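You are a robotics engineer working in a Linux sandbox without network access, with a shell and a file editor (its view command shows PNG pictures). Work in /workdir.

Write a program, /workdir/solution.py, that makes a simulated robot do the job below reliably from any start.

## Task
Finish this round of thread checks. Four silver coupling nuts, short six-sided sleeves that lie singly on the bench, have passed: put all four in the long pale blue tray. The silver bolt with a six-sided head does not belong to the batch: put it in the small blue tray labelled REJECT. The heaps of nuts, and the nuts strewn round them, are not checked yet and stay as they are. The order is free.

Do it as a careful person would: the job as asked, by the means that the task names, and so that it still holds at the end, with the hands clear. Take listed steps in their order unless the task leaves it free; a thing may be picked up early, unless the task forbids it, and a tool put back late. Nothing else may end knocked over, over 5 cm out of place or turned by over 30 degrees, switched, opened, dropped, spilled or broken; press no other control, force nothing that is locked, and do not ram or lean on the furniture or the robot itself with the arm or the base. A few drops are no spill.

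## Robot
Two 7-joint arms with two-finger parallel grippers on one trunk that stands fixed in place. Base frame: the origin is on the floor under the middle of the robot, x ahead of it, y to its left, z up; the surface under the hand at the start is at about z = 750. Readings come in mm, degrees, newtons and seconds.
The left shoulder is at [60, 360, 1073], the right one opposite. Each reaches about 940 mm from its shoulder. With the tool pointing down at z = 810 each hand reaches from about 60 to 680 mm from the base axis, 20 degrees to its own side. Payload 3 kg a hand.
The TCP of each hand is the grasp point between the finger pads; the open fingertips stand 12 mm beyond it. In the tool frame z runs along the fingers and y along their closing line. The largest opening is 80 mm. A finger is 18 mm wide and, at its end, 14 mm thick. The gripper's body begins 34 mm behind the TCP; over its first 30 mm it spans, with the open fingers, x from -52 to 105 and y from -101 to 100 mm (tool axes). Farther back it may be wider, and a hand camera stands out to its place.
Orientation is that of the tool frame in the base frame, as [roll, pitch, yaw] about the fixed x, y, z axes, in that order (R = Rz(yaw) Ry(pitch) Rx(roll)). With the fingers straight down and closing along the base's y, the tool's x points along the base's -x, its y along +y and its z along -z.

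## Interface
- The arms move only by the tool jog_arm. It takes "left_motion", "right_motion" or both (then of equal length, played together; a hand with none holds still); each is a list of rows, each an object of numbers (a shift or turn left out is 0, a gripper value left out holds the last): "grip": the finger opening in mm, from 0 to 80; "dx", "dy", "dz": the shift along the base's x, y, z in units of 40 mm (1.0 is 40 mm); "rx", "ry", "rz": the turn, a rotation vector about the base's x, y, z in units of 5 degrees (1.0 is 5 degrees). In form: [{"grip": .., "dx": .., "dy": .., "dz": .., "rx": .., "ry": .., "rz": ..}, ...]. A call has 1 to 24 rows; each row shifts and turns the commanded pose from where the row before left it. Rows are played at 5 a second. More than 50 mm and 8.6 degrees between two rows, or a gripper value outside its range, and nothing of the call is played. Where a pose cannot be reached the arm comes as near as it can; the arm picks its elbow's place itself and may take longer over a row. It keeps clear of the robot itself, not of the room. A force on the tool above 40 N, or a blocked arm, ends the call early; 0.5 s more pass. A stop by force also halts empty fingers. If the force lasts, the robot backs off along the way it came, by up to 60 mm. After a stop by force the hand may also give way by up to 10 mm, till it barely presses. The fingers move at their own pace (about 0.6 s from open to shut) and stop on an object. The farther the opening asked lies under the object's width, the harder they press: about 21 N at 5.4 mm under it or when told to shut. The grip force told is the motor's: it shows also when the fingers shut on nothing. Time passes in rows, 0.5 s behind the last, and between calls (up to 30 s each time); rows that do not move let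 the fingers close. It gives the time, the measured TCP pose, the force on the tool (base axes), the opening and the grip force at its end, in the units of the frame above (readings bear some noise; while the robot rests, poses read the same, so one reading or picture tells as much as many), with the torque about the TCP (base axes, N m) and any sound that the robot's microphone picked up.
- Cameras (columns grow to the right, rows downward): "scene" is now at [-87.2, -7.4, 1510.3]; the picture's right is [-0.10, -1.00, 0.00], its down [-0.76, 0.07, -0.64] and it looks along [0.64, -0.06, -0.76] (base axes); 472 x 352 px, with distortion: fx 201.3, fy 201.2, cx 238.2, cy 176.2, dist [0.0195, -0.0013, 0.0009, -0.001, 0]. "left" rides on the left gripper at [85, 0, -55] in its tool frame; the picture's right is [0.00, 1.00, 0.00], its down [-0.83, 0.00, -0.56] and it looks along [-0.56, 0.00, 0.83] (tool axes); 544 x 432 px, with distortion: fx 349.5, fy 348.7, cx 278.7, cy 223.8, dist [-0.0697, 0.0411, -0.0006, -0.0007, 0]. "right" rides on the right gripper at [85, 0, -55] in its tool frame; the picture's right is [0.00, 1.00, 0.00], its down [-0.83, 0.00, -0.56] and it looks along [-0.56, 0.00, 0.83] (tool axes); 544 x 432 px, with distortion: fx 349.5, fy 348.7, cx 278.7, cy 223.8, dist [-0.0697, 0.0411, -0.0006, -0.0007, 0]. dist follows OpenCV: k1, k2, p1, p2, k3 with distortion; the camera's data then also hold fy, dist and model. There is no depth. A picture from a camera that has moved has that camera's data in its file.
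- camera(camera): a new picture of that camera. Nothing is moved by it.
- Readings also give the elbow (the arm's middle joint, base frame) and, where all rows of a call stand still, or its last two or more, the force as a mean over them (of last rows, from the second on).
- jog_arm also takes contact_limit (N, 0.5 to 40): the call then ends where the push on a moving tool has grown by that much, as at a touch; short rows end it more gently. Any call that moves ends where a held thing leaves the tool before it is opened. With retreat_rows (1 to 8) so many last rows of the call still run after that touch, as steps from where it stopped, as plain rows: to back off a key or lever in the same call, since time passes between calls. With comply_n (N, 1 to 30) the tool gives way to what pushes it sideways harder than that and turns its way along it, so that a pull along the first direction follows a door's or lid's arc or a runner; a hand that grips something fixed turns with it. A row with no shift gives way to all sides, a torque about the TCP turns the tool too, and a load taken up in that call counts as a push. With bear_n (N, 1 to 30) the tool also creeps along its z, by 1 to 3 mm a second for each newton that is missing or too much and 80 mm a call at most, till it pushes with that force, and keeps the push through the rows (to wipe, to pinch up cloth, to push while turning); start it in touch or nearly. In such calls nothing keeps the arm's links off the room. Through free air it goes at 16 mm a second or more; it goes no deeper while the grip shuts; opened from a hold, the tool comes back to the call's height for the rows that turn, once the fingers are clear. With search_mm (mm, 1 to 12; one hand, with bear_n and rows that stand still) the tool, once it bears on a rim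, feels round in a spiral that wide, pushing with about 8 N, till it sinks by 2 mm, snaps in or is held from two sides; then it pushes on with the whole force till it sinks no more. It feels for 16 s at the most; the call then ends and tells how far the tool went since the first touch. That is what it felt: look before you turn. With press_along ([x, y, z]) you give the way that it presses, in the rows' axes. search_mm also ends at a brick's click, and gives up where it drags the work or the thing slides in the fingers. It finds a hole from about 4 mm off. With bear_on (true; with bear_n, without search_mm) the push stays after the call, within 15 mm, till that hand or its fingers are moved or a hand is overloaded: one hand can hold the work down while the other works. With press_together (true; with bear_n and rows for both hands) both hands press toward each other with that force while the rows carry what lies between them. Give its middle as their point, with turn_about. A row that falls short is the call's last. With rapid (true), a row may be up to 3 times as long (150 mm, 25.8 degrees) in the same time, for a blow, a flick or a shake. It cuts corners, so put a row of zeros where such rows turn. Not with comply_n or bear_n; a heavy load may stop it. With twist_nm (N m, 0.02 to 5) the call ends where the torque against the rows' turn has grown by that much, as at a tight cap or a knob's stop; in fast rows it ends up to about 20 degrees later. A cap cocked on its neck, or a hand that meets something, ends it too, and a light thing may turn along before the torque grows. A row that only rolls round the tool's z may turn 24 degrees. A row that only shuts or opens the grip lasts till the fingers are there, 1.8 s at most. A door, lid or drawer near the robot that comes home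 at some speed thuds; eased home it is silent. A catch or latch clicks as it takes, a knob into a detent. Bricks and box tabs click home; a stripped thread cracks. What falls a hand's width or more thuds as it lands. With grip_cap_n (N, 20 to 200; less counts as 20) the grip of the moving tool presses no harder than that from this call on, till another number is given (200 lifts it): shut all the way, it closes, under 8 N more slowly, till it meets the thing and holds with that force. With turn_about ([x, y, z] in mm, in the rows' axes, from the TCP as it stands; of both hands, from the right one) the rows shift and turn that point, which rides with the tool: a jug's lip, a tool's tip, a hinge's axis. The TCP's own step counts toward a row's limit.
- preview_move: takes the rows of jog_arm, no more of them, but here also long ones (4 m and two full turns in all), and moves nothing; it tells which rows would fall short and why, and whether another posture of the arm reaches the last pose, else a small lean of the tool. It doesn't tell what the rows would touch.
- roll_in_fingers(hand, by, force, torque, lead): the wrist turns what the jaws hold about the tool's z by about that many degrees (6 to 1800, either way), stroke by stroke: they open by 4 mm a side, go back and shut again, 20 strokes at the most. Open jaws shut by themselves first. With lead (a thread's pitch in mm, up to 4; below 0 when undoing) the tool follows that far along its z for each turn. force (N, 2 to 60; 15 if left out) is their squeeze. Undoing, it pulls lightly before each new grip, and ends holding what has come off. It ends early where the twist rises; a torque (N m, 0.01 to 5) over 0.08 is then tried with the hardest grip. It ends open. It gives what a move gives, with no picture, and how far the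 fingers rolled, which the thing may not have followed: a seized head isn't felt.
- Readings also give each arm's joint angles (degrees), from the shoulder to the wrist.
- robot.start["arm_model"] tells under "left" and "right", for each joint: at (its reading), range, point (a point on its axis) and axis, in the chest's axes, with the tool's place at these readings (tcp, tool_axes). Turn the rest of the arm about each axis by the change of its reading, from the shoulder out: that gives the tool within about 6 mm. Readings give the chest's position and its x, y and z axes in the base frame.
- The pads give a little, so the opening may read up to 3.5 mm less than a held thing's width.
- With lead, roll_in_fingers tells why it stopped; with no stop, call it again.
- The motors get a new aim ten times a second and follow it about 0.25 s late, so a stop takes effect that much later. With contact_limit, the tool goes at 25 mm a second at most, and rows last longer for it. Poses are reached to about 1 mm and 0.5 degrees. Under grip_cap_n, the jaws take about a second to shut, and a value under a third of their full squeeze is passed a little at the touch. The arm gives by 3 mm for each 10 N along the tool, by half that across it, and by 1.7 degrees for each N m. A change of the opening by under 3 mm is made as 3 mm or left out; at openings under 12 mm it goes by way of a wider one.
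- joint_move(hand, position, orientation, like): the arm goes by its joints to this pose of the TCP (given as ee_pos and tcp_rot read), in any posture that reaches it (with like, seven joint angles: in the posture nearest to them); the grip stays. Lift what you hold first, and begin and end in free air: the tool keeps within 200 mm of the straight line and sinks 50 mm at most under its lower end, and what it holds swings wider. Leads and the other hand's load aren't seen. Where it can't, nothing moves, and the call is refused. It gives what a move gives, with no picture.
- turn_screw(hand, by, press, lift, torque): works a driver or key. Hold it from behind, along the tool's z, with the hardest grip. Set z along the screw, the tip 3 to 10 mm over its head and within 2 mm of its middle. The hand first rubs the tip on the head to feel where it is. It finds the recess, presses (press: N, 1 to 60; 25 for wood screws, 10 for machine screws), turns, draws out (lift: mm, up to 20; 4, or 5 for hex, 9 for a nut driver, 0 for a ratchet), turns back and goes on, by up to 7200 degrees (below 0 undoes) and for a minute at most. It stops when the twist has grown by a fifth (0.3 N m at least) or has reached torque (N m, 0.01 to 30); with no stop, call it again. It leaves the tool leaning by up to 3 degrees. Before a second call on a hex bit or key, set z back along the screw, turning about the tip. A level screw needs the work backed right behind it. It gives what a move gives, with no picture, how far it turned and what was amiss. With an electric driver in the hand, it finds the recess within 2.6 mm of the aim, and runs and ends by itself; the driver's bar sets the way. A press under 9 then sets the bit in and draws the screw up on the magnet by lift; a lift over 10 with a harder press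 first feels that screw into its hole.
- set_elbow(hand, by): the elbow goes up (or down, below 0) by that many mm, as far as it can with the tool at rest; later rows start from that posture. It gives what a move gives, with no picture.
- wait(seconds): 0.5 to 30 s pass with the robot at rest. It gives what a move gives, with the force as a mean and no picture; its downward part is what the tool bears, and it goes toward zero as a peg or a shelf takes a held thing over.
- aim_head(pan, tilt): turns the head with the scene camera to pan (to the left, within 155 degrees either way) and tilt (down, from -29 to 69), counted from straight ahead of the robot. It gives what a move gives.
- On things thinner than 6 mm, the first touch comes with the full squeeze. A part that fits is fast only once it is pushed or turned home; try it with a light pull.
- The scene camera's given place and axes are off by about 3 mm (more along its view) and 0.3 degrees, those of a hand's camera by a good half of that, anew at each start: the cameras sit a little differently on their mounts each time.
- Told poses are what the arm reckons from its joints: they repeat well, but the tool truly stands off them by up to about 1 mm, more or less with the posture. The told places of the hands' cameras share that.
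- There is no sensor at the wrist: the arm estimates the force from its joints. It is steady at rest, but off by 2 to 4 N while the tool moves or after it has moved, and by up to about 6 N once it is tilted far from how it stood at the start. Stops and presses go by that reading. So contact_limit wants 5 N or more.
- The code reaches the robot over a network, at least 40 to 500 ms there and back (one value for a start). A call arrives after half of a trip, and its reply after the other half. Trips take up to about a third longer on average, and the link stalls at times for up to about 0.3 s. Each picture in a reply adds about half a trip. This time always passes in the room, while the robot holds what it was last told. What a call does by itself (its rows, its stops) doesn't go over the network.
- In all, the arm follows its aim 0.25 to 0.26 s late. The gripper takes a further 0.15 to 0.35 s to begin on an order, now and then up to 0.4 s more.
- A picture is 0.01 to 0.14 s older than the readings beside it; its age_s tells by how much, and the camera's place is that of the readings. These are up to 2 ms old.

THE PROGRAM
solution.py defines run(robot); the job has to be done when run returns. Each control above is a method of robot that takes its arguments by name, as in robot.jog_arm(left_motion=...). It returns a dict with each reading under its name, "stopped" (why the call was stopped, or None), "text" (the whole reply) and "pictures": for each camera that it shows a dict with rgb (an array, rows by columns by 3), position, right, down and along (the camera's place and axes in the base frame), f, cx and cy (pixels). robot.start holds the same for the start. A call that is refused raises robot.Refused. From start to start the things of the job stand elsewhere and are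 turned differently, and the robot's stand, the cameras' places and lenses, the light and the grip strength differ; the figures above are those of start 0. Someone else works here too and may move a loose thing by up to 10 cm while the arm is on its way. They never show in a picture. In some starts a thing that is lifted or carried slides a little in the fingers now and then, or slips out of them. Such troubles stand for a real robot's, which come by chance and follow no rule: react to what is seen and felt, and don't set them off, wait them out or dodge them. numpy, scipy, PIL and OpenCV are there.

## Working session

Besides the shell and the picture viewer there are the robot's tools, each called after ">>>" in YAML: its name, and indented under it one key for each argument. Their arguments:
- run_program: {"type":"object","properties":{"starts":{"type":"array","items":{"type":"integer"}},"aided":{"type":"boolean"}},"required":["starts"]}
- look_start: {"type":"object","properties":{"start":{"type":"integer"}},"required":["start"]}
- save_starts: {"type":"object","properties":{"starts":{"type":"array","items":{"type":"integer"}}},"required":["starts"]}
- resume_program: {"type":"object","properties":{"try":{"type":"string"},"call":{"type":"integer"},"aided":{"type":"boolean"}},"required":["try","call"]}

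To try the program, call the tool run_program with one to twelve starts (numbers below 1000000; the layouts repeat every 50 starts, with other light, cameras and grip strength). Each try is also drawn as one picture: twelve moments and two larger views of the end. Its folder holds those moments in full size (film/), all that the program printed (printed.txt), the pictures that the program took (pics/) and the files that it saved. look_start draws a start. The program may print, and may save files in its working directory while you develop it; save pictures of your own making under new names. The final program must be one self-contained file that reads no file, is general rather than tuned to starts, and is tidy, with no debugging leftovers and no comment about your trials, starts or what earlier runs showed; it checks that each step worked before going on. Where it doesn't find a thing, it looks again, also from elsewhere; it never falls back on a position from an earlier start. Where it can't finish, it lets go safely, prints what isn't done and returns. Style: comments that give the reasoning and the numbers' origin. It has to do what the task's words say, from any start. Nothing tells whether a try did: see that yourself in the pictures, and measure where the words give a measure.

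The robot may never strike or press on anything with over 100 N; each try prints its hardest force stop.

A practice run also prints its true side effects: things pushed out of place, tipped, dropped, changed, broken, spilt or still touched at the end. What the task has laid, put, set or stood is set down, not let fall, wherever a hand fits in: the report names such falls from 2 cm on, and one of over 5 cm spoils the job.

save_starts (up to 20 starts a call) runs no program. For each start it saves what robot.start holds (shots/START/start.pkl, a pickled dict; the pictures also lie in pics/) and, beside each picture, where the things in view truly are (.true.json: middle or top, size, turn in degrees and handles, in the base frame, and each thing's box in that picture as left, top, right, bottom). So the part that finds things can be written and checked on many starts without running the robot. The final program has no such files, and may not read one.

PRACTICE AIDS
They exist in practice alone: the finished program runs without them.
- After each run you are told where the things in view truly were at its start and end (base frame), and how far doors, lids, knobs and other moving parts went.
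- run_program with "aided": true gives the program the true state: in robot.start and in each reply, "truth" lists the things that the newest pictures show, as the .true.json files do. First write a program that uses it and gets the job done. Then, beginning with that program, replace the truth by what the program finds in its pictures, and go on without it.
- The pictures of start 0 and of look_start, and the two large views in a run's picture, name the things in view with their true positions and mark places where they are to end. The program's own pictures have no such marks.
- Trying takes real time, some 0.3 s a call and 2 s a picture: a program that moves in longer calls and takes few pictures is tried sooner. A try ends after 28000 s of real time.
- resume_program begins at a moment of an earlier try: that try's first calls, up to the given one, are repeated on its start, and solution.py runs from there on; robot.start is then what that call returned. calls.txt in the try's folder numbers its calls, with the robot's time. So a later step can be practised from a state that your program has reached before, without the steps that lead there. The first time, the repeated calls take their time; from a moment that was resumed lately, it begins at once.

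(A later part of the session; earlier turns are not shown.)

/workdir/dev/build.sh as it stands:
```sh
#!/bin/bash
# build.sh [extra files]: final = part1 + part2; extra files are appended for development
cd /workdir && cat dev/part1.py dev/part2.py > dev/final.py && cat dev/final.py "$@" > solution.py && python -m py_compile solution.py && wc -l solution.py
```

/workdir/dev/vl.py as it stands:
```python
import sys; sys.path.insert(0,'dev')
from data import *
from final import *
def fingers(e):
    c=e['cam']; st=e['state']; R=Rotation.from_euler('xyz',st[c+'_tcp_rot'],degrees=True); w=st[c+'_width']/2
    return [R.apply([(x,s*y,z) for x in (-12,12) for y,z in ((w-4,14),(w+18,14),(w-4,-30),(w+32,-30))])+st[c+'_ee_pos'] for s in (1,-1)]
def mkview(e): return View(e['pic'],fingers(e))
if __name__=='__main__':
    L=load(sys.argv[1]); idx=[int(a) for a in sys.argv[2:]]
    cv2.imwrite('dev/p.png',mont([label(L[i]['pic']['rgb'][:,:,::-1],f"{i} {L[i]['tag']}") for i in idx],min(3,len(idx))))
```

```bash
cd /workdir; for s in 158 169; do echo == $s; grep -n "REJECT\|FAKE\|STOP\|!!\|left\|lower\|grip \|find_again" runs/013_start$s/dbg.txt | grep -v raise_elbow | cut -c1-175 | sed 's/parts@.*REJECT/REJECT/; s/ q(.*//' | head -48; done
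```

```text
== 158
1:move 3.7 left (496 148 1099 0 -0) (320 480 1048 0 0) (320 480 1048 0 0) at (320 480 1048 0 -0) w79.9
3:move 9.3 left (320 480 1048 0 -0) (300 120 1048 0 0) (300 120 1048 0 0) at (299 120 1049 0 -0) w79.9
5:move 12.4 left (299 120 1049 0 -0) (300 390 1048 0 0) (300 390 1048 0 0) at (301 390 1048 -0 -0) w79.9
7:move 14.3 left (301 390 1048 -0 -0) (320 480 1048 0 0) (320 480 1048 0 0) at (320 480 1048 -0 -0) w79.9
15:survey REJECT@(320 228)h176:146x126 bolt@(313 130)h3:37x5 nut@(332 -98)h-39:22x7 other@(368 352)h-0:93x12 nut@(3
16:move 31.4 left (320 480 1048 0 0) at (319 480 1047 -0 -0) w79.9
18:move 35.3 left (319 480 1047 -0 -0) (320 228 888 -4 0) (320 228 888 -4 0) at (320 228 888 -4 0) w79.9
20:   fit REJECT@(320 228)h176:146x126
21:inspect REJECT@(320 228)h176:146x126
22:choose_view (313 130 838 -27 0) for grip (313 130 750 -87 0)
23:move 38.5 left (320 228 888 -4 0) (313 130 838 -27 0) (313 130 838 -27 0) at (312 130 839 -27 0) w50.0
24:   look 5 find_again
25:find_again bolt@(313 130)h3:37x5 -> bolt@(315 132)h0:37x5 2.9 (315 132 750 -90 0)
26:move 41.8 left (312 130 839 -27 0) (315 132 838 -90 0) (315 132 838 -90 0) at (316 131 838 -90 -0) w50.0
27:move 42.9 left (315 132 810 -90 0) at (314 132 810 -90 -0) w50.0
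28:lower (315 132 750 -90 0) height 1.6 w50.0 F(2 -2 0)
29:grip 0 -> 33.0
30:move 51.7 left (315 132 804 -90 0) at (314 132 804 -90 -0) w33.0
31:move 53.5 left (315 132 804 -90 0) (320 228 804 -94 0) (321 227 804 -94 0) at (322 227 804 -94 0) w33.0
33:   fit REJECT@(412 243)h174:146x126
34:move 56.3 left (325 226 838 -94 0) at (325 226 838 -94 0) w33.0
35:move 59.7 left (325 226 838 -94 0) (320 228 888 -4 0) (320 228 888 -4 0) at (320 228 889 -4 0) w33.0
37:   fit REJECT@(408 240)h176:146x126
38:move 62.5 left (320 228 889 -4 0) (408 240 888 -4 0) (408 240 888 -4 0) at (407 241 888 -4 -0) w33.0
40:   fit REJECT@(410 240)h174:146x126
41:inspect REJECT@(410 240)h174:146x126
42:move 67.1 left (407 241 803 -4 -0) (410 240 803 -66 0) (410 240 803 -66 0) at (409 240 802 -66 -0) w33.0
44:   fit REJECT@(415 240)h176:146x126
45:lower (410 240 754 -66 0) height 2.9 w33.0 F(-0 -0 -1)
46:grip 42 -> 42.2
47:move 77.0 left (410 241 838 -66 -0) at (409 241 838 -66 -0) w42.2
48:move 79.7 left (409 241 838 -66 -0) (410 240 888 -6 0) (410 240 888 -6 0) at (411 240 889 -6 0) w79.9
50:   fit REJECT@(410 240)h174:146x126
51:inspect REJECT@(410 240)h174:146x126 bolt@(411 240)h24:37x4
52:move 83.8 left (411 240 889 -6 0) (320 480 1048 0 0) (320 480 1048 0 0) at (320 480 1047 -0 -0) w79.9
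59:   look 12 find_again
60:find_again nut@(449 71)h-77:22x10 -> nut@(451 72)h-80:21x8 0.7 (451 72 750 10 0)
63:lower (451 72 750 10 0) height 1.3 w36.4 F(-2 1 -0)
64:grip 0 -> 19.7
69:lower (312 -427 754 0 0) height 3.3 w19.7 F(-3 -0 -0)
70:grip 29 -> 28.9
76:FAKE part moved (3 -35)
78:   look 15 find_again
80:   look 16 find_again
81:find_again nut@(336 -133)h-43:22x7 -> nut@(329 -99)h-42:21x10 0.8 (329 -99 750 48 0)
84:lower (329 -99 750 48 0) height 1.9 w36.0 F(-2 -1 -1)
85:grip 0 -> 19.7
90:lower (325 -389 754 0 0) height 3.4 w19.7 F(-0 1 -2)
== 169
1:move 2.2 left (511 318 1076 0 -0) (320 480 1048 0 0) (320 480 1048 0 0) at (320 480 1048 0 0) w79.9
3:move 8.6 left (320 480 1048 0 0) (300 120 1048 0 0) (300 120 1048 0 0) at (300 120 1047 0 -0) w79.9
5:move 10.9 left (300 120 1047 0 -0) (300 390 1048 0 0) (300 390 1048 0 0) at (300 390 1049 -0 -0) w79.9
7:move 12.5 left (300 390 1049 -0 -0) (320 480 1048 0 0) (320 480 1048 0 0) at (320 481 1048 0 -0) w79.9
15:survey REJECT@(520 316)h106:146x126 bolt@(364 229)h3:38x6 nut@(401 110)h43:21x8 nut@(380 -1)h-38:22x9 other@(418 
16:move 27.2 left (320 480 1048 0 0) at (320 480 1049 0 -0) w79.9
18:move 30.4 left (320 480 1049 0 -0) (520 316 888 16 0) (520 316 888 16 0) at (519 315 888 16 -0) w79.9
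20:   fit REJECT@(522 314)h106:146x126
21:inspect REJECT@(522 314)h106:146x126
22:FAKE part moved (78 0)
23:move 33.3 left (519 315 888 16 -0) (441 229 838 31 0) (441 229 838 31 0) at (442 230 838 30 0) w27.2
24:   look 5 find_again
25:choose_view (441 229 838 -29 0) for grip (441 229 750 31 0)
26:move 36.0 left (442 230 838 30 0) (441 229 838 -29 0) (441 229 838 -29 0) at (441 230 838 -30 -0) w27.2
27:   look 6 find_again
28:move 38.9 left (441 230 838 -30 -0) (320 480 1048 0 0) (320 480 1048 0 0) at (319 479 1048 0 0) w79.9
34:FAKE part moved (-32 -26)
36:   look 8 find_again
38:   look 9 find_again
39:find_again nut@(467 144)h-18:22x11 -> nut@(501 168)h-79:21x8 0.7 (501 168 750 11 0)
42:lower (501 168 750 11 0) height 1.6 w35.7 F(0 1 0)
43:grip 0 -> 19.7
48:lower (350 -292 754 0 0) height 2.8 w19.7 F(-0 -0 0)
49:grip 29 -> 28.6
56:   look 12 find_again
57:find_again nut@(380 -1)h-38:22x9 -> nut@(382 -2)h-41:21x10 0.7 (382 -2 750 49 0)
60:lower (382 -2 750 49 0) height 1.2 w36.4 F(-0 0 1)
61:grip 0 -> 19.7
62:FAKE tray moved (0 78)
78:lower (376 -292 754 0 0) height 3.6 w19.7 F(-1 -0 0)
79:grip 29 -> 28.6
85:FAKE part moved (-26 8)
87:   look 18 find_again
89:   look 19 find_again
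90:find_again nut@(495 58)h69:23x6 -> nut@(523 49)h2:20x9 2.2 (523 49 750 92 0)
93:lower (523 49 750 92 0) height 0.8 w36.0 F(-0 1 1)
94:grip 0 -> 19.7
95:FAKE tray moved (-20 58)
111:lower (376 -239 754 0 0) height 3.1 w19.7 F(-1 0 1)
112:grip 29 -> 28.6
119:   look 25 find_again
120:find_again nut@(401 110)h43:21x8 -> nut@(403 110)h34:21x8 3.2 (403 110 750 124 0)
123:lower (403 110 750 124 0) height 2.5 w36.0 F(0 0 -0)
124:grip 0 -> 19.7
126:FAKE drop at (379 -6 798 82 -0)
127:  !! move the right arm stopped: the thing has left the tool (fake) 166.2 right (395 110 798 124 0) (350 -239 798 0 0) (350 -239 798 0 0) at (380 -6 798 83 -0) w0.0
128:move 167.0 left (320 480 1048 0 0) at (321 480 1048 0 -0) w79.9
131:move 174.9 left (321 480 1048 0 -0) (300 120 1048 0 0) (300 120 1048 0 0) at (299 119 1048 0 -0) w79.9
```

```bash
cd /workdir; tail -n +138 runs/013_start169/dbg.txt | grep "REJECT\|FAKE\|STOP\|!!\|left\|lower\|grip \|find_again\|look" | grep -v "raise_elbow\|look.*survey" | cut -c1-175 | sed 's/parts@.*REJECT/REJECT/; s/ q(.*//' | head -40; python dev/vl.py runs/013_start158 4 5 6 7 8 10
```

```text
survey REJECT@(444 284)h106:146x126 bolt@(364 229)h4:37x6 nut@(374 -2)h-69:21x8 other@(418 450)h0:93x12 tall 990
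move 191.4 left (320 480 1048 0 0) at (320 479 1048 0 -0) w79.9
move 194.8 left (320 479 1048 0 -0) (444 284 888 16 0) (444 284 888 16 0) at (444 284 888 16 0) w79.9
   look 30 inspect
   fit REJECT@(444 284)h106:146x126
inspect REJECT@(444 284)h106:146x126
FAKE part moved (42 9)
move 197.2 left (444 284 888 16 0) (406 238 838 33 0) (406 238 838 33 0) at (405 238 838 33 0) w50.0
   look 31 find_again
move 199.1 left (405 238 838 33 0) (364 228 838 4 0) (364 228 838 4 0) at (363 229 838 4 -0) w27.9
   look 32 find_again
find_again bolt@(406 238)h-57:37x6 -> bolt@(364 229)h2:38x5 6.6 (364 229 750 2 0)
move 200.3 left (364 229 838 2 0) at (364 229 838 3 -0) w27.9
move 201.1 left (364 229 810 2 0) at (364 228 810 2 -0) w27.9
lower (364 229 750 2 0) height 0.2 w27.9 F(-0 0 5)
grip 0 -> 4.4
move 208.7 left (363 229 803 2 0) at (363 229 803 2 0) w4.4
FAKE drop at (418 265 803 11 -0)
  !! move the left arm stopped: the thing has left the tool (fake) 212.3 left (364 229 803 2 0) (444 284 803 16 0) (444 284 803 16 0) at (418 266 803 11 -0) w0.0
move 213.5 left (418 266 838 11 -0) at (418 265 838 11 -0) w0.0
move 216.1 left (418 265 838 11 -0) (320 480 1048 0 0) (320 480 1048 0 0) at (320 480 1048 0 0) w79.9
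   look 33 inspect
   look 34 find_again
find_again nut@(374 -2)h-69:21x8 -> nut@(374 -4)h-65:21x9 8.2 (374 -4 750 25 0)
lower (374 -4 750 25 0) height 1.7 w36.4 F(0 1 1)
grip 0 -> 19.7
FAKE tray moved (-20 88)
   look 35 place
   look 36 inspect
   look 37 inspect
   look 38 place
lower (350 -240 754 0 0) height 2.9 w19.7 F(-1 0 -0)
grip 29 -> 28.6
   look 39 inspect
move 254.6 left (320 480 1048 0 0) at (320 481 1048 -0 -0) w79.9
move 259.6 left (320 481 1048 -0 -0) (300 120 1048 0 0) (300 120 1048 0 0) at (300 120 1048 -0 0) w79.9
move 261.9 left (300 120 1048 -0 0) (300 390 1048 0 0) (300 390 1048 0 0) at (300 390 1049 0 -0) w79.9
move 263.3 left (300 390 1049 0 -0) (320 480 1048 0 0) (320 480 1048 0 0) at (320 480 1049 -0 -0) w79.9
survey REJECT@(444 284)h106:146x126 other@(418 450)h0:93x12 tall 1008
move 277.9 left (320 480 1048 0 0) at (320 479 1048 -0 -0) w79.9
```

View /workdir/dev/p.png

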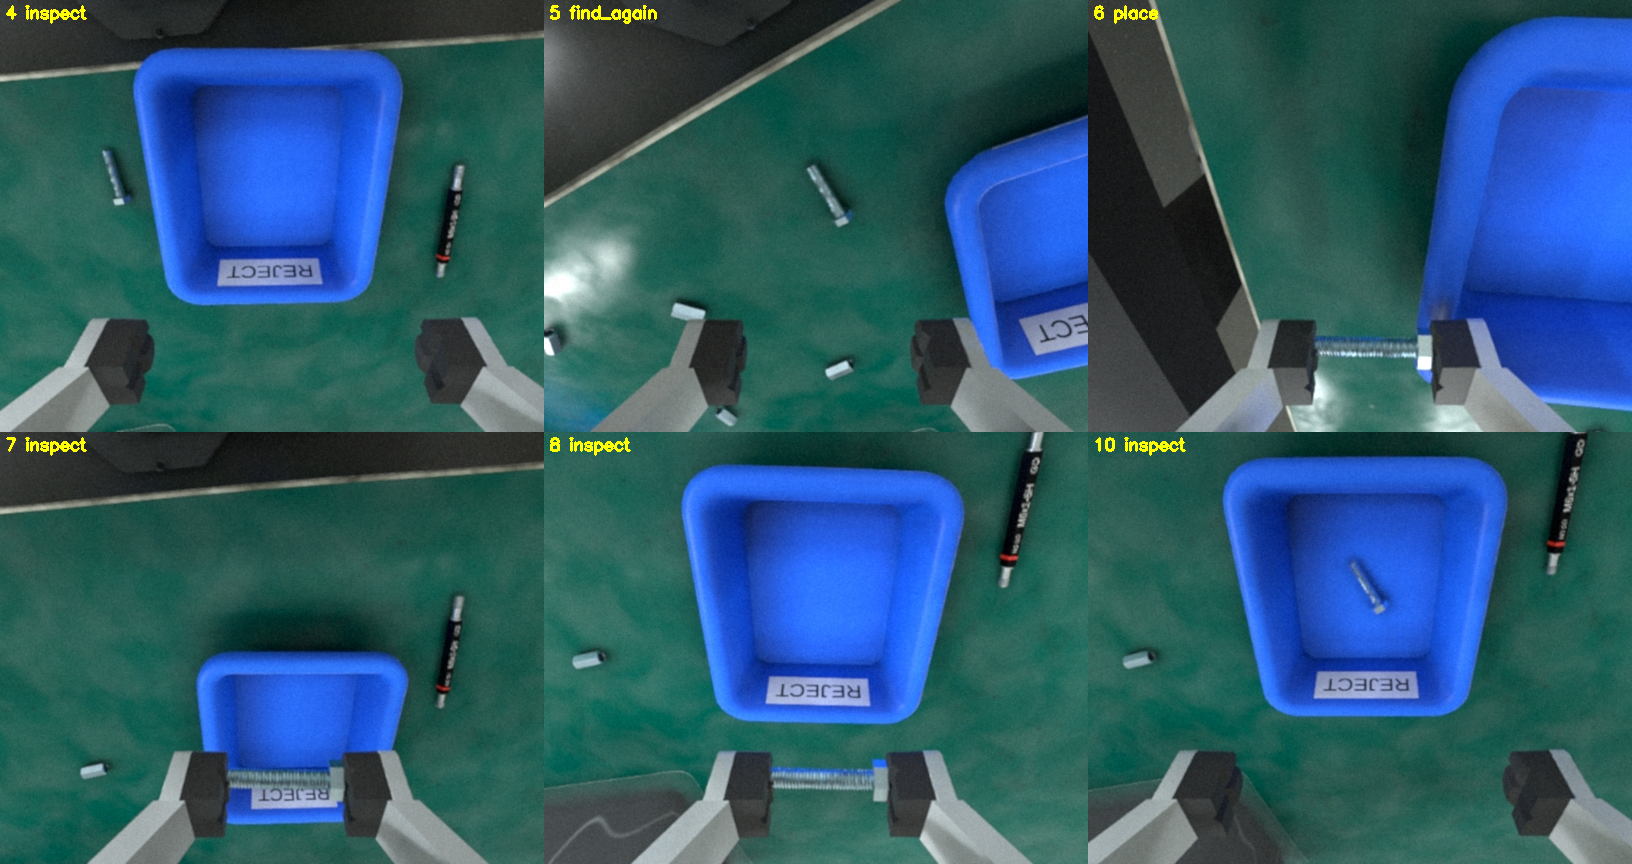

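```bash
cd /workdir; dev/build.sh dev/shim.py
```

```text
933 solution.py
```

>>> run_program:
  starts: [158,169,206,213,219,224,227,258,263,274,277,308]

```text
start 158: the program ran to its end; ended at 248 s after 126 calls; force stops 0; side effects: none; picture: runs/014_start158/film.png
truly, at the start (base frame, mm): coupling nut middle [470.0, -50.0, 754.0], turned -90.0 degrees; pale blue tray middle [312.0, -365.0, 770.0], turned -90.0 degrees; coupling nut middle [450.0, 70.0, 754.0], turned 10.0 degrees; reject tray middle [320.0, 226.0, 772.0], turned -95.0 degrees; shallow parts tray middle [555.0, -372.0, 775.0], turned 9.0 degrees; wide clear plastic bag middle [700.0, -20.0, 835.0]; black fabric pouch middle [653.0, -568.0, 838.0]; wide black foam block middle [700.0, -20.0, 819.0], turned -82.0 degrees; narrow clear plastic bag middle [817.0, -520.0, 868.0]; thread gauge middle [369.0, 350.0, 754.0], turned -90.0 degrees; narrow black foam block middle [817.0, -525.0, 849.0], turned -90.0 degrees
truly, at the end (base frame, mm): coupling nut middle [300.0, -338.0, 758.0], turned 180.0 degrees; pale blue tray middle [312.0, -365.0, 770.0], turned -90.0 degrees; coupling nut middle [325.0, -338.0, 758.0], turned 180.0 degrees; coupling nut middle [306.0, -427.0, 758.0], turned 1.0 degrees; coupling nut middle [314.0, -391.0, 758.0], turned -179.0 degrees; 30 mm hex bolt middle [321.0, 226.0, 757.0], turned -95.0 degrees; reject tray middle [320.0, 226.0, 772.0], turned -95.0 degrees; thread gauge middle [369.0, 350.0, 754.0], turned -90.0 degrees; shallow parts tray middle [555.0, -372.0, 775.0], turned 9.0 degrees; black fabric pouch middle [653.0, -568.0, 838.0]
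Done: 1 of 1 bolt(s) seen in the REJECT tray.
Done: 4 of 4 nut(s) seen in the pale blue tray.

start 169: the program ran to its end; ended at 219 s after 126 calls; force stops 0; side effects: none; picture: runs/014_start169/film.png
truly, at the start (base frame, mm): coupling nut middle [520.0, 50.0, 754.0], turned -90.0 degrees; pale blue tray middle [362.0, -265.0, 770.0], turned -90.0 degrees; coupling nut middle [500.0, 170.0, 754.0], turned 10.0 degrees; reject tray middle [523.0, 316.0, 772.0], turned -164.0 degrees; shallow parts tray middle [605.0, -272.0, 775.0], turned 9.0 degrees; thread gauge middle [418.0, 450.0, 754.0], turned -90.0 degrees; wide clear plastic bag middle [750.0, 80.0, 835.0]; wide black foam block middle [750.0, 80.0, 819.0], turned -82.0 degrees
truly, at the end (base frame, mm): coupling nut middle [377.0, -241.0, 758.0], turned -180.0 degrees; pale blue tray middle [362.0, -265.0, 770.0], turned -90.0 degrees; coupling nut middle [351.0, -241.0, 758.0], turned -178.0 degrees; coupling nut middle [349.0, -292.0, 758.0], turned 0.0 degrees; coupling nut middle [375.0, -293.0, 758.0], turned 0.0 degrees; 30 mm hex bolt middle [525.0, 312.0, 757.0], turned 16.0 degrees; reject tray middle [523.0, 316.0, 772.0], turned -164.0 degrees; thread gauge middle [418.0, 450.0, 754.0], turned -90.0 degrees; black fabric pouch middle [703.0, -468.0, 838.0]
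Done: 1 of 1 bolt(s) seen in the REJECT tray.
Done: 4 of 4 nut(s) seen in the pale blue tray.

start 206: the program ran to its end; ended at 255 s after 127 calls; force stops 0; side effects: none; picture: runs/014_start206/film.png
truly, at the start (base frame, mm): coupling nut middle [570.0, 0.0, 754.0], turned -90.0 degrees; pale blue tray middle [412.0, -315.0, 770.0], turned -90.0 degrees; coupling nut middle [450.0, 60.0, 754.0], turned -50.0 degrees; coupling nut middle [550.0, 120.0, 754.0], turned 10.0 degrees; reject tray middle [578.0, 269.0, 772.0], turned 120.0 degrees; thread gauge middle [468.0, 400.0, 754.0], turned -90.0 degrees; shallow parts tray middle [655.0, -322.0, 775.0], turned 9.0 degrees; wide clear plastic bag middle [800.0, 30.0, 835.0]; wide black foam block middle [800.0, 30.0, 819.0], turned -82.0 degrees; black fabric pouch middle [753.0, -518.0, 838.0]; narrow clear plastic bag middle [917.0, -470.0, 868.0]; narrow black foam block middle [917.0, -475.0, 849.0], turned -90.0 degrees
truly, at the end (base frame, mm): coupling nut middle [419.0, -287.0, 758.0], turned 180.0 degrees; pale blue tray middle [412.0, -315.0, 770.0], turned -90.0 degrees; coupling nut middle [393.0, -287.0, 758.0], turned 180.0 degrees; coupling nut middle [397.0, -340.0, 758.0], turned -2.0 degrees; coupling nut middle [424.0, -339.0, 758.0], turned 0.0 degrees; 30 mm hex bolt middle [577.0, 270.0, 757.0], turned -59.0 degrees; reject tray middle [578.0, 269.0, 772.0], turned 120.0 degrees; thread gauge middle [468.0, 400.0, 754.0], turned -90.0 degrees
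Done: 1 of 1 bolt(s) seen in the REJECT tray.
Done: 4 of 4 nut(s) seen in the pale blue tray.

start 213: the program ran to its end; ended at 257 s after 126 calls; force stops 0; side effects: none; picture: runs/014_start213/film.png
truly, at the start (base frame, mm): coupling nut middle [520.0, 50.0, 754.0], turned -90.0 degrees; pale blue tray middle [362.0, -265.0, 770.0], turned -90.0 degrees; coupling nut middle [400.0, 110.0, 754.0], turned -50.0 degrees; coupling nut middle [500.0, 170.0, 754.0], turned 10.0 degrees; reject tray middle [532.0, 280.0, 772.0], turned -106.0 degrees; thread gauge middle [418.0, 450.0, 754.0], turned -90.0 degrees; shallow parts tray middle [605.0, -272.0, 775.0], turned 9.0 degrees; wide clear plastic bag middle [750.0, 80.0, 835.0]; wide black foam block middle [750.0, 80.0, 819.0], turned -82.0 degrees
truly, at the end (base frame, mm): coupling nut middle [378.0, -239.0, 758.0], turned 180.0 degrees; pale blue tray middle [362.0, -265.0, 770.0], turned -90.0 degrees; coupling nut middle [348.0, -240.0, 758.0], turned 177.0 degrees; coupling nut middle [347.0, -291.0, 758.0], turned 0.0 degrees; coupling nut middle [369.0, -293.0, 758.0], turned 0.0 degrees; 30 mm hex bolt middle [531.0, 277.0, 757.0], turned -77.0 degrees; reject tray middle [532.0, 280.0, 772.0], turned -106.0 degrees; thread gauge middle [418.0, 450.0, 754.0], turned -90.0 degrees; black fabric pouch middle [703.0, -468.0, 838.0]
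Done: 1 of 1 bolt(s) seen in the REJECT tray.
Done: 4 of 4 nut(s) seen in the pale blue tray.

start 219: the program ran to its end; ended at 244 s after 126 calls; force stops 0; side effects: none; picture: runs/014_start219/film.png
truly, at the start (base frame, mm): coupling nut middle [520.0, 50.0, 754.0], turned -90.0 degrees; pale blue tray middle [362.0, -265.0, 770.0], turned -90.0 degrees; coupling nut middle [500.0, 170.0, 754.0], turned 10.0 degrees; reject tray middle [523.0, 316.0, 772.0], turned -164.0 degrees; thread gauge middle [419.0, 450.0, 754.0], turned -90.0 degrees; shallow parts tray middle [605.0, -272.0, 775.0], turned 9.0 degrees; wide clear plastic bag middle [750.0, 80.0, 835.0]; wide black foam block middle [750.0, 80.0, 819.0], turned -82.0 degrees
truly, at the end (base frame, mm): coupling nut middle [372.0, -240.0, 758.0], turned 178.0 degrees; pale blue tray middle [362.0, -265.0, 770.0], turned -90.0 degrees; coupling nut middle [345.0, -240.0, 758.0], turned 179.0 degrees; coupling nut middle [374.0, -292.0, 758.0], turned 0.0 degrees; coupling nut middle [348.0, -293.0, 758.0], turned 1.0 degrees; 30 mm hex bolt middle [521.0, 313.0, 757.0], turned 15.0 degrees; reject tray middle [523.0, 316.0, 772.0], turned -164.0 degrees; thread gauge middle [419.0, 450.0, 754.0], turned -90.0 degrees; black fabric pouch middle [703.0, -468.0, 838.0]
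Done: 1 of 1 bolt(s) seen in the REJECT tray.
Done: 4 of 4 nut(s) seen in the pale blue tray.

start 224: the program ran to its end; ended at 239 s after 126 calls; force stops 0; side effects: none; picture: runs/014_start224/film.png
truly, at the start (base frame, mm): coupling nut middle [520.0, 0.0, 754.0], turned -90.0 degrees; pale blue tray middle [362.0, -315.0, 770.0], turned -90.0 degrees; coupling nut middle [400.0, 60.0, 754.0], turned -50.0 degrees; coupling nut middle [500.0, 120.0, 754.0], turned 10.0 degrees; coupling nut middle [380.0, -50.0, 754.0], turned 50.0 degrees; reject tray middle [535.0, 301.0, 772.0], turned 173.0 degrees; wide clear plastic bag middle [750.0, 30.0, 835.0]; wide black foam block middle [750.0, 30.0, 819.0], turned -82.0 degrees; shallow parts tray middle [605.0, -322.0, 775.0], turned 9.0 degrees; thread gauge middle [419.0, 400.0, 754.0], turned -90.0 degrees; narrow clear plastic bag middle [867.0, -470.0, 868.0]; black fabric pouch middle [703.0, -518.0, 838.0]
truly, at the end (base frame, mm): coupling nut middle [372.0, -287.0, 758.0], turned 178.0 degrees; pale blue tray middle [362.0, -315.0, 770.0], turned -90.0 degrees; coupling nut middle [346.0, -287.0, 758.0], turned 180.0 degrees; coupling nut middle [373.0, -339.0, 758.0], turned 0.0 degrees; coupling nut middle [348.0, -340.0, 758.0], turned 0.0 degrees; 30 mm hex bolt middle [535.0, 301.0, 757.0], turned -7.0 degrees; reject tray middle [535.0, 301.0, 772.0], turned 173.0 degrees; thread gauge middle [419.0, 400.0, 754.0], turned -90.0 degrees; shallow parts tray middle [605.0, -322.0, 775.0], turned 9.0 degrees; black fabric pouch middle [703.0, -518.0, 838.0]
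Done: 1 of 1 bolt(s) seen in the REJECT tray.
Done: 4 of 4 nut(s) seen in the pale blue tray.

start 227: the program ran to its end; ended at 256 s after 126 calls; force stops 0; side effects: none; picture: runs/014_start227/film.png
truly, at the start (base frame, mm): coupling nut middle [470.0, -50.0, 754.0], turned -90.0 degrees; pale blue tray middle [312.0, -365.0, 770.0], turned -90.0 degrees; reject tray middle [431.0, 223.0, 772.0], turned 4.0 degrees; shallow parts tray middle [555.0, -372.0, 775.0], turned 9.0 degrees; wide clear plastic bag middle [700.0, -20.0, 835.0]; wide black foam block middle [700.0, -20.0, 819.0], turned -82.0 degrees; thread gauge middle [369.0, 350.0, 754.0], turned -90.0 degrees; black fabric pouch middle [653.0, -568.0, 838.0]
truly, at the end (base frame, mm): coupling nut middle [301.0, -338.0, 758.0], turned 180.0 degrees; pale blue tray middle [312.0, -365.0, 770.0], turned -90.0 degrees; coupling nut middle [323.0, -338.0, 758.0], turned -178.0 degrees; coupling nut middle [308.0, -429.0, 758.0], turned 0.0 degrees; coupling nut middle [321.0, -391.0, 758.0], turned 2.0 degrees; 30 mm hex bolt middle [433.0, 224.0, 757.0], turned 4.0 degrees; reject tray middle [431.0, 223.0, 772.0], turned 4.0 degrees; thread gauge middle [369.0, 350.0, 754.0], turned -90.0 degrees; shallow parts tray middle [555.0, -372.0, 775.0], turned 9.0 degrees; black fabric pouch middle [653.0, -568.0, 838.0]
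Done: 1 of 1 bolt(s) seen in the REJECT tray.
Done: 4 of 4 nut(s) seen in the pale blue tray.

start 258: the program ran to its end; ended at 209 s after 126 calls; force stops 0; side effects: none; picture: runs/014_start258/film.png
truly, at the start (base frame, mm): coupling nut middle [470.0, -50.0, 754.0], turned -90.0 degrees; pale blue tray middle [312.0, -365.0, 770.0], turned -90.0 degrees; reject tray middle [320.0, 226.0, 772.0], turned -95.0 degrees; shallow parts tray middle [555.0, -372.0, 775.0], turned 9.0 degrees; wide clear plastic bag middle [700.0, -20.0, 835.0]; wide black foam block middle [700.0, -20.0, 819.0], turned -82.0 degrees; thread gauge middle [369.0, 350.0, 754.0], turned -90.0 degrees; black fabric pouch middle [653.0, -568.0, 838.0]
truly, at the end (base frame, mm): coupling nut middle [326.0, -391.0, 758.0], turned -179.0 degrees; pale blue tray middle [312.0, -365.0, 770.0], turned -90.0 degrees; coupling nut middle [325.0, -338.0, 758.0], turned -177.0 degrees; coupling nut middle [307.0, -429.0, 758.0], turned 3.0 degrees; coupling nut middle [295.0, -339.0, 758.0], turned 2.0 degrees; 30 mm hex bolt middle [318.0, 225.0, 757.0], turned -95.0 degrees; reject tray middle [320.0, 226.0, 772.0], turned -95.0 degrees; thread gauge middle [369.0, 350.0, 754.0], turned -90.0 degrees; shallow parts tray middle [555.0, -372.0, 775.0], turned 9.0 degrees; black fabric pouch middle [653.0, -568.0, 838.0]
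Done: 1 of 1 bolt(s) seen in the REJECT tray.
Done: 4 of 4 nut(s) seen in the pale blue tray.

start 263: the program ran to its end; ended at 264 s after 126 calls; force stops 0; side effects: none; picture: runs/014_start263/film.png
truly, at the start (base frame, mm): coupling nut middle [520.0, 50.0, 754.0], turned -90.0 degrees; pale blue tray middle [362.0, -265.0, 770.0], turned -90.0 degrees; coupling nut middle [500.0, 170.0, 754.0], turned 10.0 degrees; reject tray middle [532.0, 280.0, 772.0], turned -106.0 degrees; thread gauge middle [419.0, 450.0, 754.0], turned -90.0 degrees; shallow parts tray middle [605.0, -272.0, 775.0], turned 9.0 degrees; wide clear plastic bag middle [750.0, 80.0, 835.0]; wide black foam block middle [750.0, 80.0, 819.0], turned -82.0 degrees; black fabric pouch middle [703.0, -468.0, 838.0]
truly, at the end (base frame, mm): coupling nut middle [375.0, -237.0, 758.0], turned -178.0 degrees; pale blue tray middle [362.0, -265.0, 770.0], turned -90.0 degrees; coupling nut middle [345.0, -238.0, 758.0], turned -180.0 degrees; coupling nut middle [349.0, -290.0, 758.0], turned 0.0 degrees; coupling nut middle [374.0, -290.0, 758.0], turned 1.0 degrees; 30 mm hex bolt middle [531.0, 280.0, 757.0], turned -76.0 degrees; reject tray middle [532.0, 280.0, 772.0], turned -106.0 degrees; thread gauge middle [419.0, 450.0, 754.0], turned -90.0 degrees; black fabric pouch middle [703.0, -468.0, 838.0]
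Done: 1 of 1 bolt(s) seen in the REJECT tray.
Done: 4 of 4 nut(s) seen in the pale blue tray.

start 274: the program ran to its end; ended at 228 s after 126 calls; force stops 0; side effects: none; picture: runs/014_start274/film.png
truly, at the start (base frame, mm): coupling nut middle [520.0, 0.0, 754.0], turned -90.0 degrees; pale blue tray middle [362.0, -315.0, 770.0], turned -90.0 degrees; coupling nut middle [500.0, 120.0, 754.0], turned 10.0 degrees; reject tray middle [535.0, 301.0, 772.0], turned 173.0 degrees; wide clear plastic bag middle [750.0, 30.0, 835.0]; wide black foam block middle [750.0, 30.0, 819.0], turned -82.0 degrees; shallow parts tray middle [605.0, -322.0, 775.0], turned 9.0 degrees; thread gauge middle [418.0, 400.0, 754.0], turned -90.0 degrees
truly, at the end (base frame, mm): coupling nut middle [370.0, -340.0, 758.0], turned 179.0 degrees; pale blue tray middle [362.0, -315.0, 770.0], turned -90.0 degrees; coupling nut middle [369.0, -287.0, 758.0], turned -179.0 degrees; coupling nut middle [348.0, -338.0, 758.0], turned 0.0 degrees; coupling nut middle [346.0, -287.0, 758.0], turned 1.0 degrees; 30 mm hex bolt middle [532.0, 299.0, 757.0], turned -7.0 degrees; reject tray middle [535.0, 301.0, 772.0], turned 173.0 degrees; thread gauge middle [418.0, 400.0, 754.0], turned -90.0 degrees; shallow parts tray middle [605.0, -322.0, 775.0], turned 9.0 degrees; black fabric pouch middle [703.0, -518.0, 838.0]
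Done: 1 of 1 bolt(s) seen in the REJECT tray.
Done: 4 of 4 nut(s) seen in the pale blue tray.

start 277: the program ran to its end; ended at 224 s after 126 calls; force stops 0; side effects: none; picture: runs/014_start277/film.png
truly, at the start (base frame, mm): coupling nut middle [470.0, -50.0, 754.0], turned -90.0 degrees; pale blue tray middle [312.0, -365.0, 770.0], turned -90.0 degrees; reject tray middle [431.0, 223.0, 772.0], turned 4.0 degrees; shallow parts tray middle [555.0, -372.0, 775.0], turned 9.0 degrees; wide clear plastic bag middle [700.0, -20.0, 835.0]; wide black foam block middle [700.0, -20.0, 819.0], turned -82.0 degrees; thread gauge middle [369.0, 350.0, 754.0], turned -90.0 degrees; black fabric pouch middle [653.0, -568.0, 838.0]
truly, at the end (base frame, mm): coupling nut middle [299.0, -342.0, 758.0], turned 178.0 degrees; pale blue tray middle [312.0, -365.0, 770.0], turned -90.0 degrees; coupling nut middle [299.0, -391.0, 758.0], turned -177.0 degrees; coupling nut middle [308.0, -433.0, 758.0], turned 2.0 degrees; coupling nut middle [320.0, -395.0, 758.0], turned 1.0 degrees; 30 mm hex bolt middle [424.0, 224.0, 757.0], turned -79.0 degrees; reject tray middle [431.0, 223.0, 772.0], turned 4.0 degrees; thread gauge middle [369.0, 350.0, 754.0], turned -90.0 degrees; shallow parts tray middle [555.0, -372.0, 775.0], turned 9.0 degrees; black fabric pouch middle [653.0, -568.0, 838.0]
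Done: 1 of 1 bolt(s) seen in the REJECT tray.
Done: 4 of 4 nut(s) seen in the pale blue tray.

start 308: the program ran to its end; ended at 213 s after 126 calls; force stops 0; side effects: none; picture: runs/014_start308/film.png
truly, at the start (base frame, mm): coupling nut middle [470.0, -50.0, 754.0], turned -90.0 degrees; pale blue tray middle [312.0, -365.0, 770.0], turned -90.0 degrees; coupling nut middle [450.0, 70.0, 754.0], turned 10.0 degrees; reject tray middle [320.0, 226.0, 772.0], turned -95.0 degrees; shallow parts tray middle [555.0, -372.0, 775.0], turned 9.0 degrees; black fabric pouch middle [653.0, -568.0, 838.0]; narrow clear plastic bag middle [817.0, -520.0, 868.0]; wide clear plastic bag middle [700.0, -20.0, 835.0]; thread gauge middle [368.0, 350.0, 754.0], turned -90.0 degrees; narrow black foam block middle [817.0, -525.0, 849.0], turned -90.0 degrees; wide black foam block middle [700.0, -20.0, 819.0], turned -82.0 degrees
truly, at the end (base frame, mm): coupling nut middle [327.0, -340.0, 758.0], turned 179.0 degrees; pale blue tray middle [312.0, -365.0, 770.0], turned -90.0 degrees; coupling nut middle [296.0, -340.0, 758.0], turned -179.0 degrees; coupling nut middle [304.0, -429.0, 758.0], turned 2.0 degrees; coupling nut middle [325.0, -391.0, 758.0], turned 0.0 degrees; 30 mm hex bolt middle [321.0, 231.0, 757.0], turned -179.0 degrees; reject tray middle [320.0, 226.0, 772.0], turned -95.0 degrees; thread gauge middle [368.0, 350.0, 754.0], turned -90.0 degrees; shallow parts tray middle [555.0, -372.0, 775.0], turned 9.0 degrees; black fabric pouch middle [653.0, -568.0, 838.0]
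Done: 1 of 1 bolt(s) seen in the REJECT tray.
Done: 4 of 4 nut(s) seen in the pale blue tray.
```

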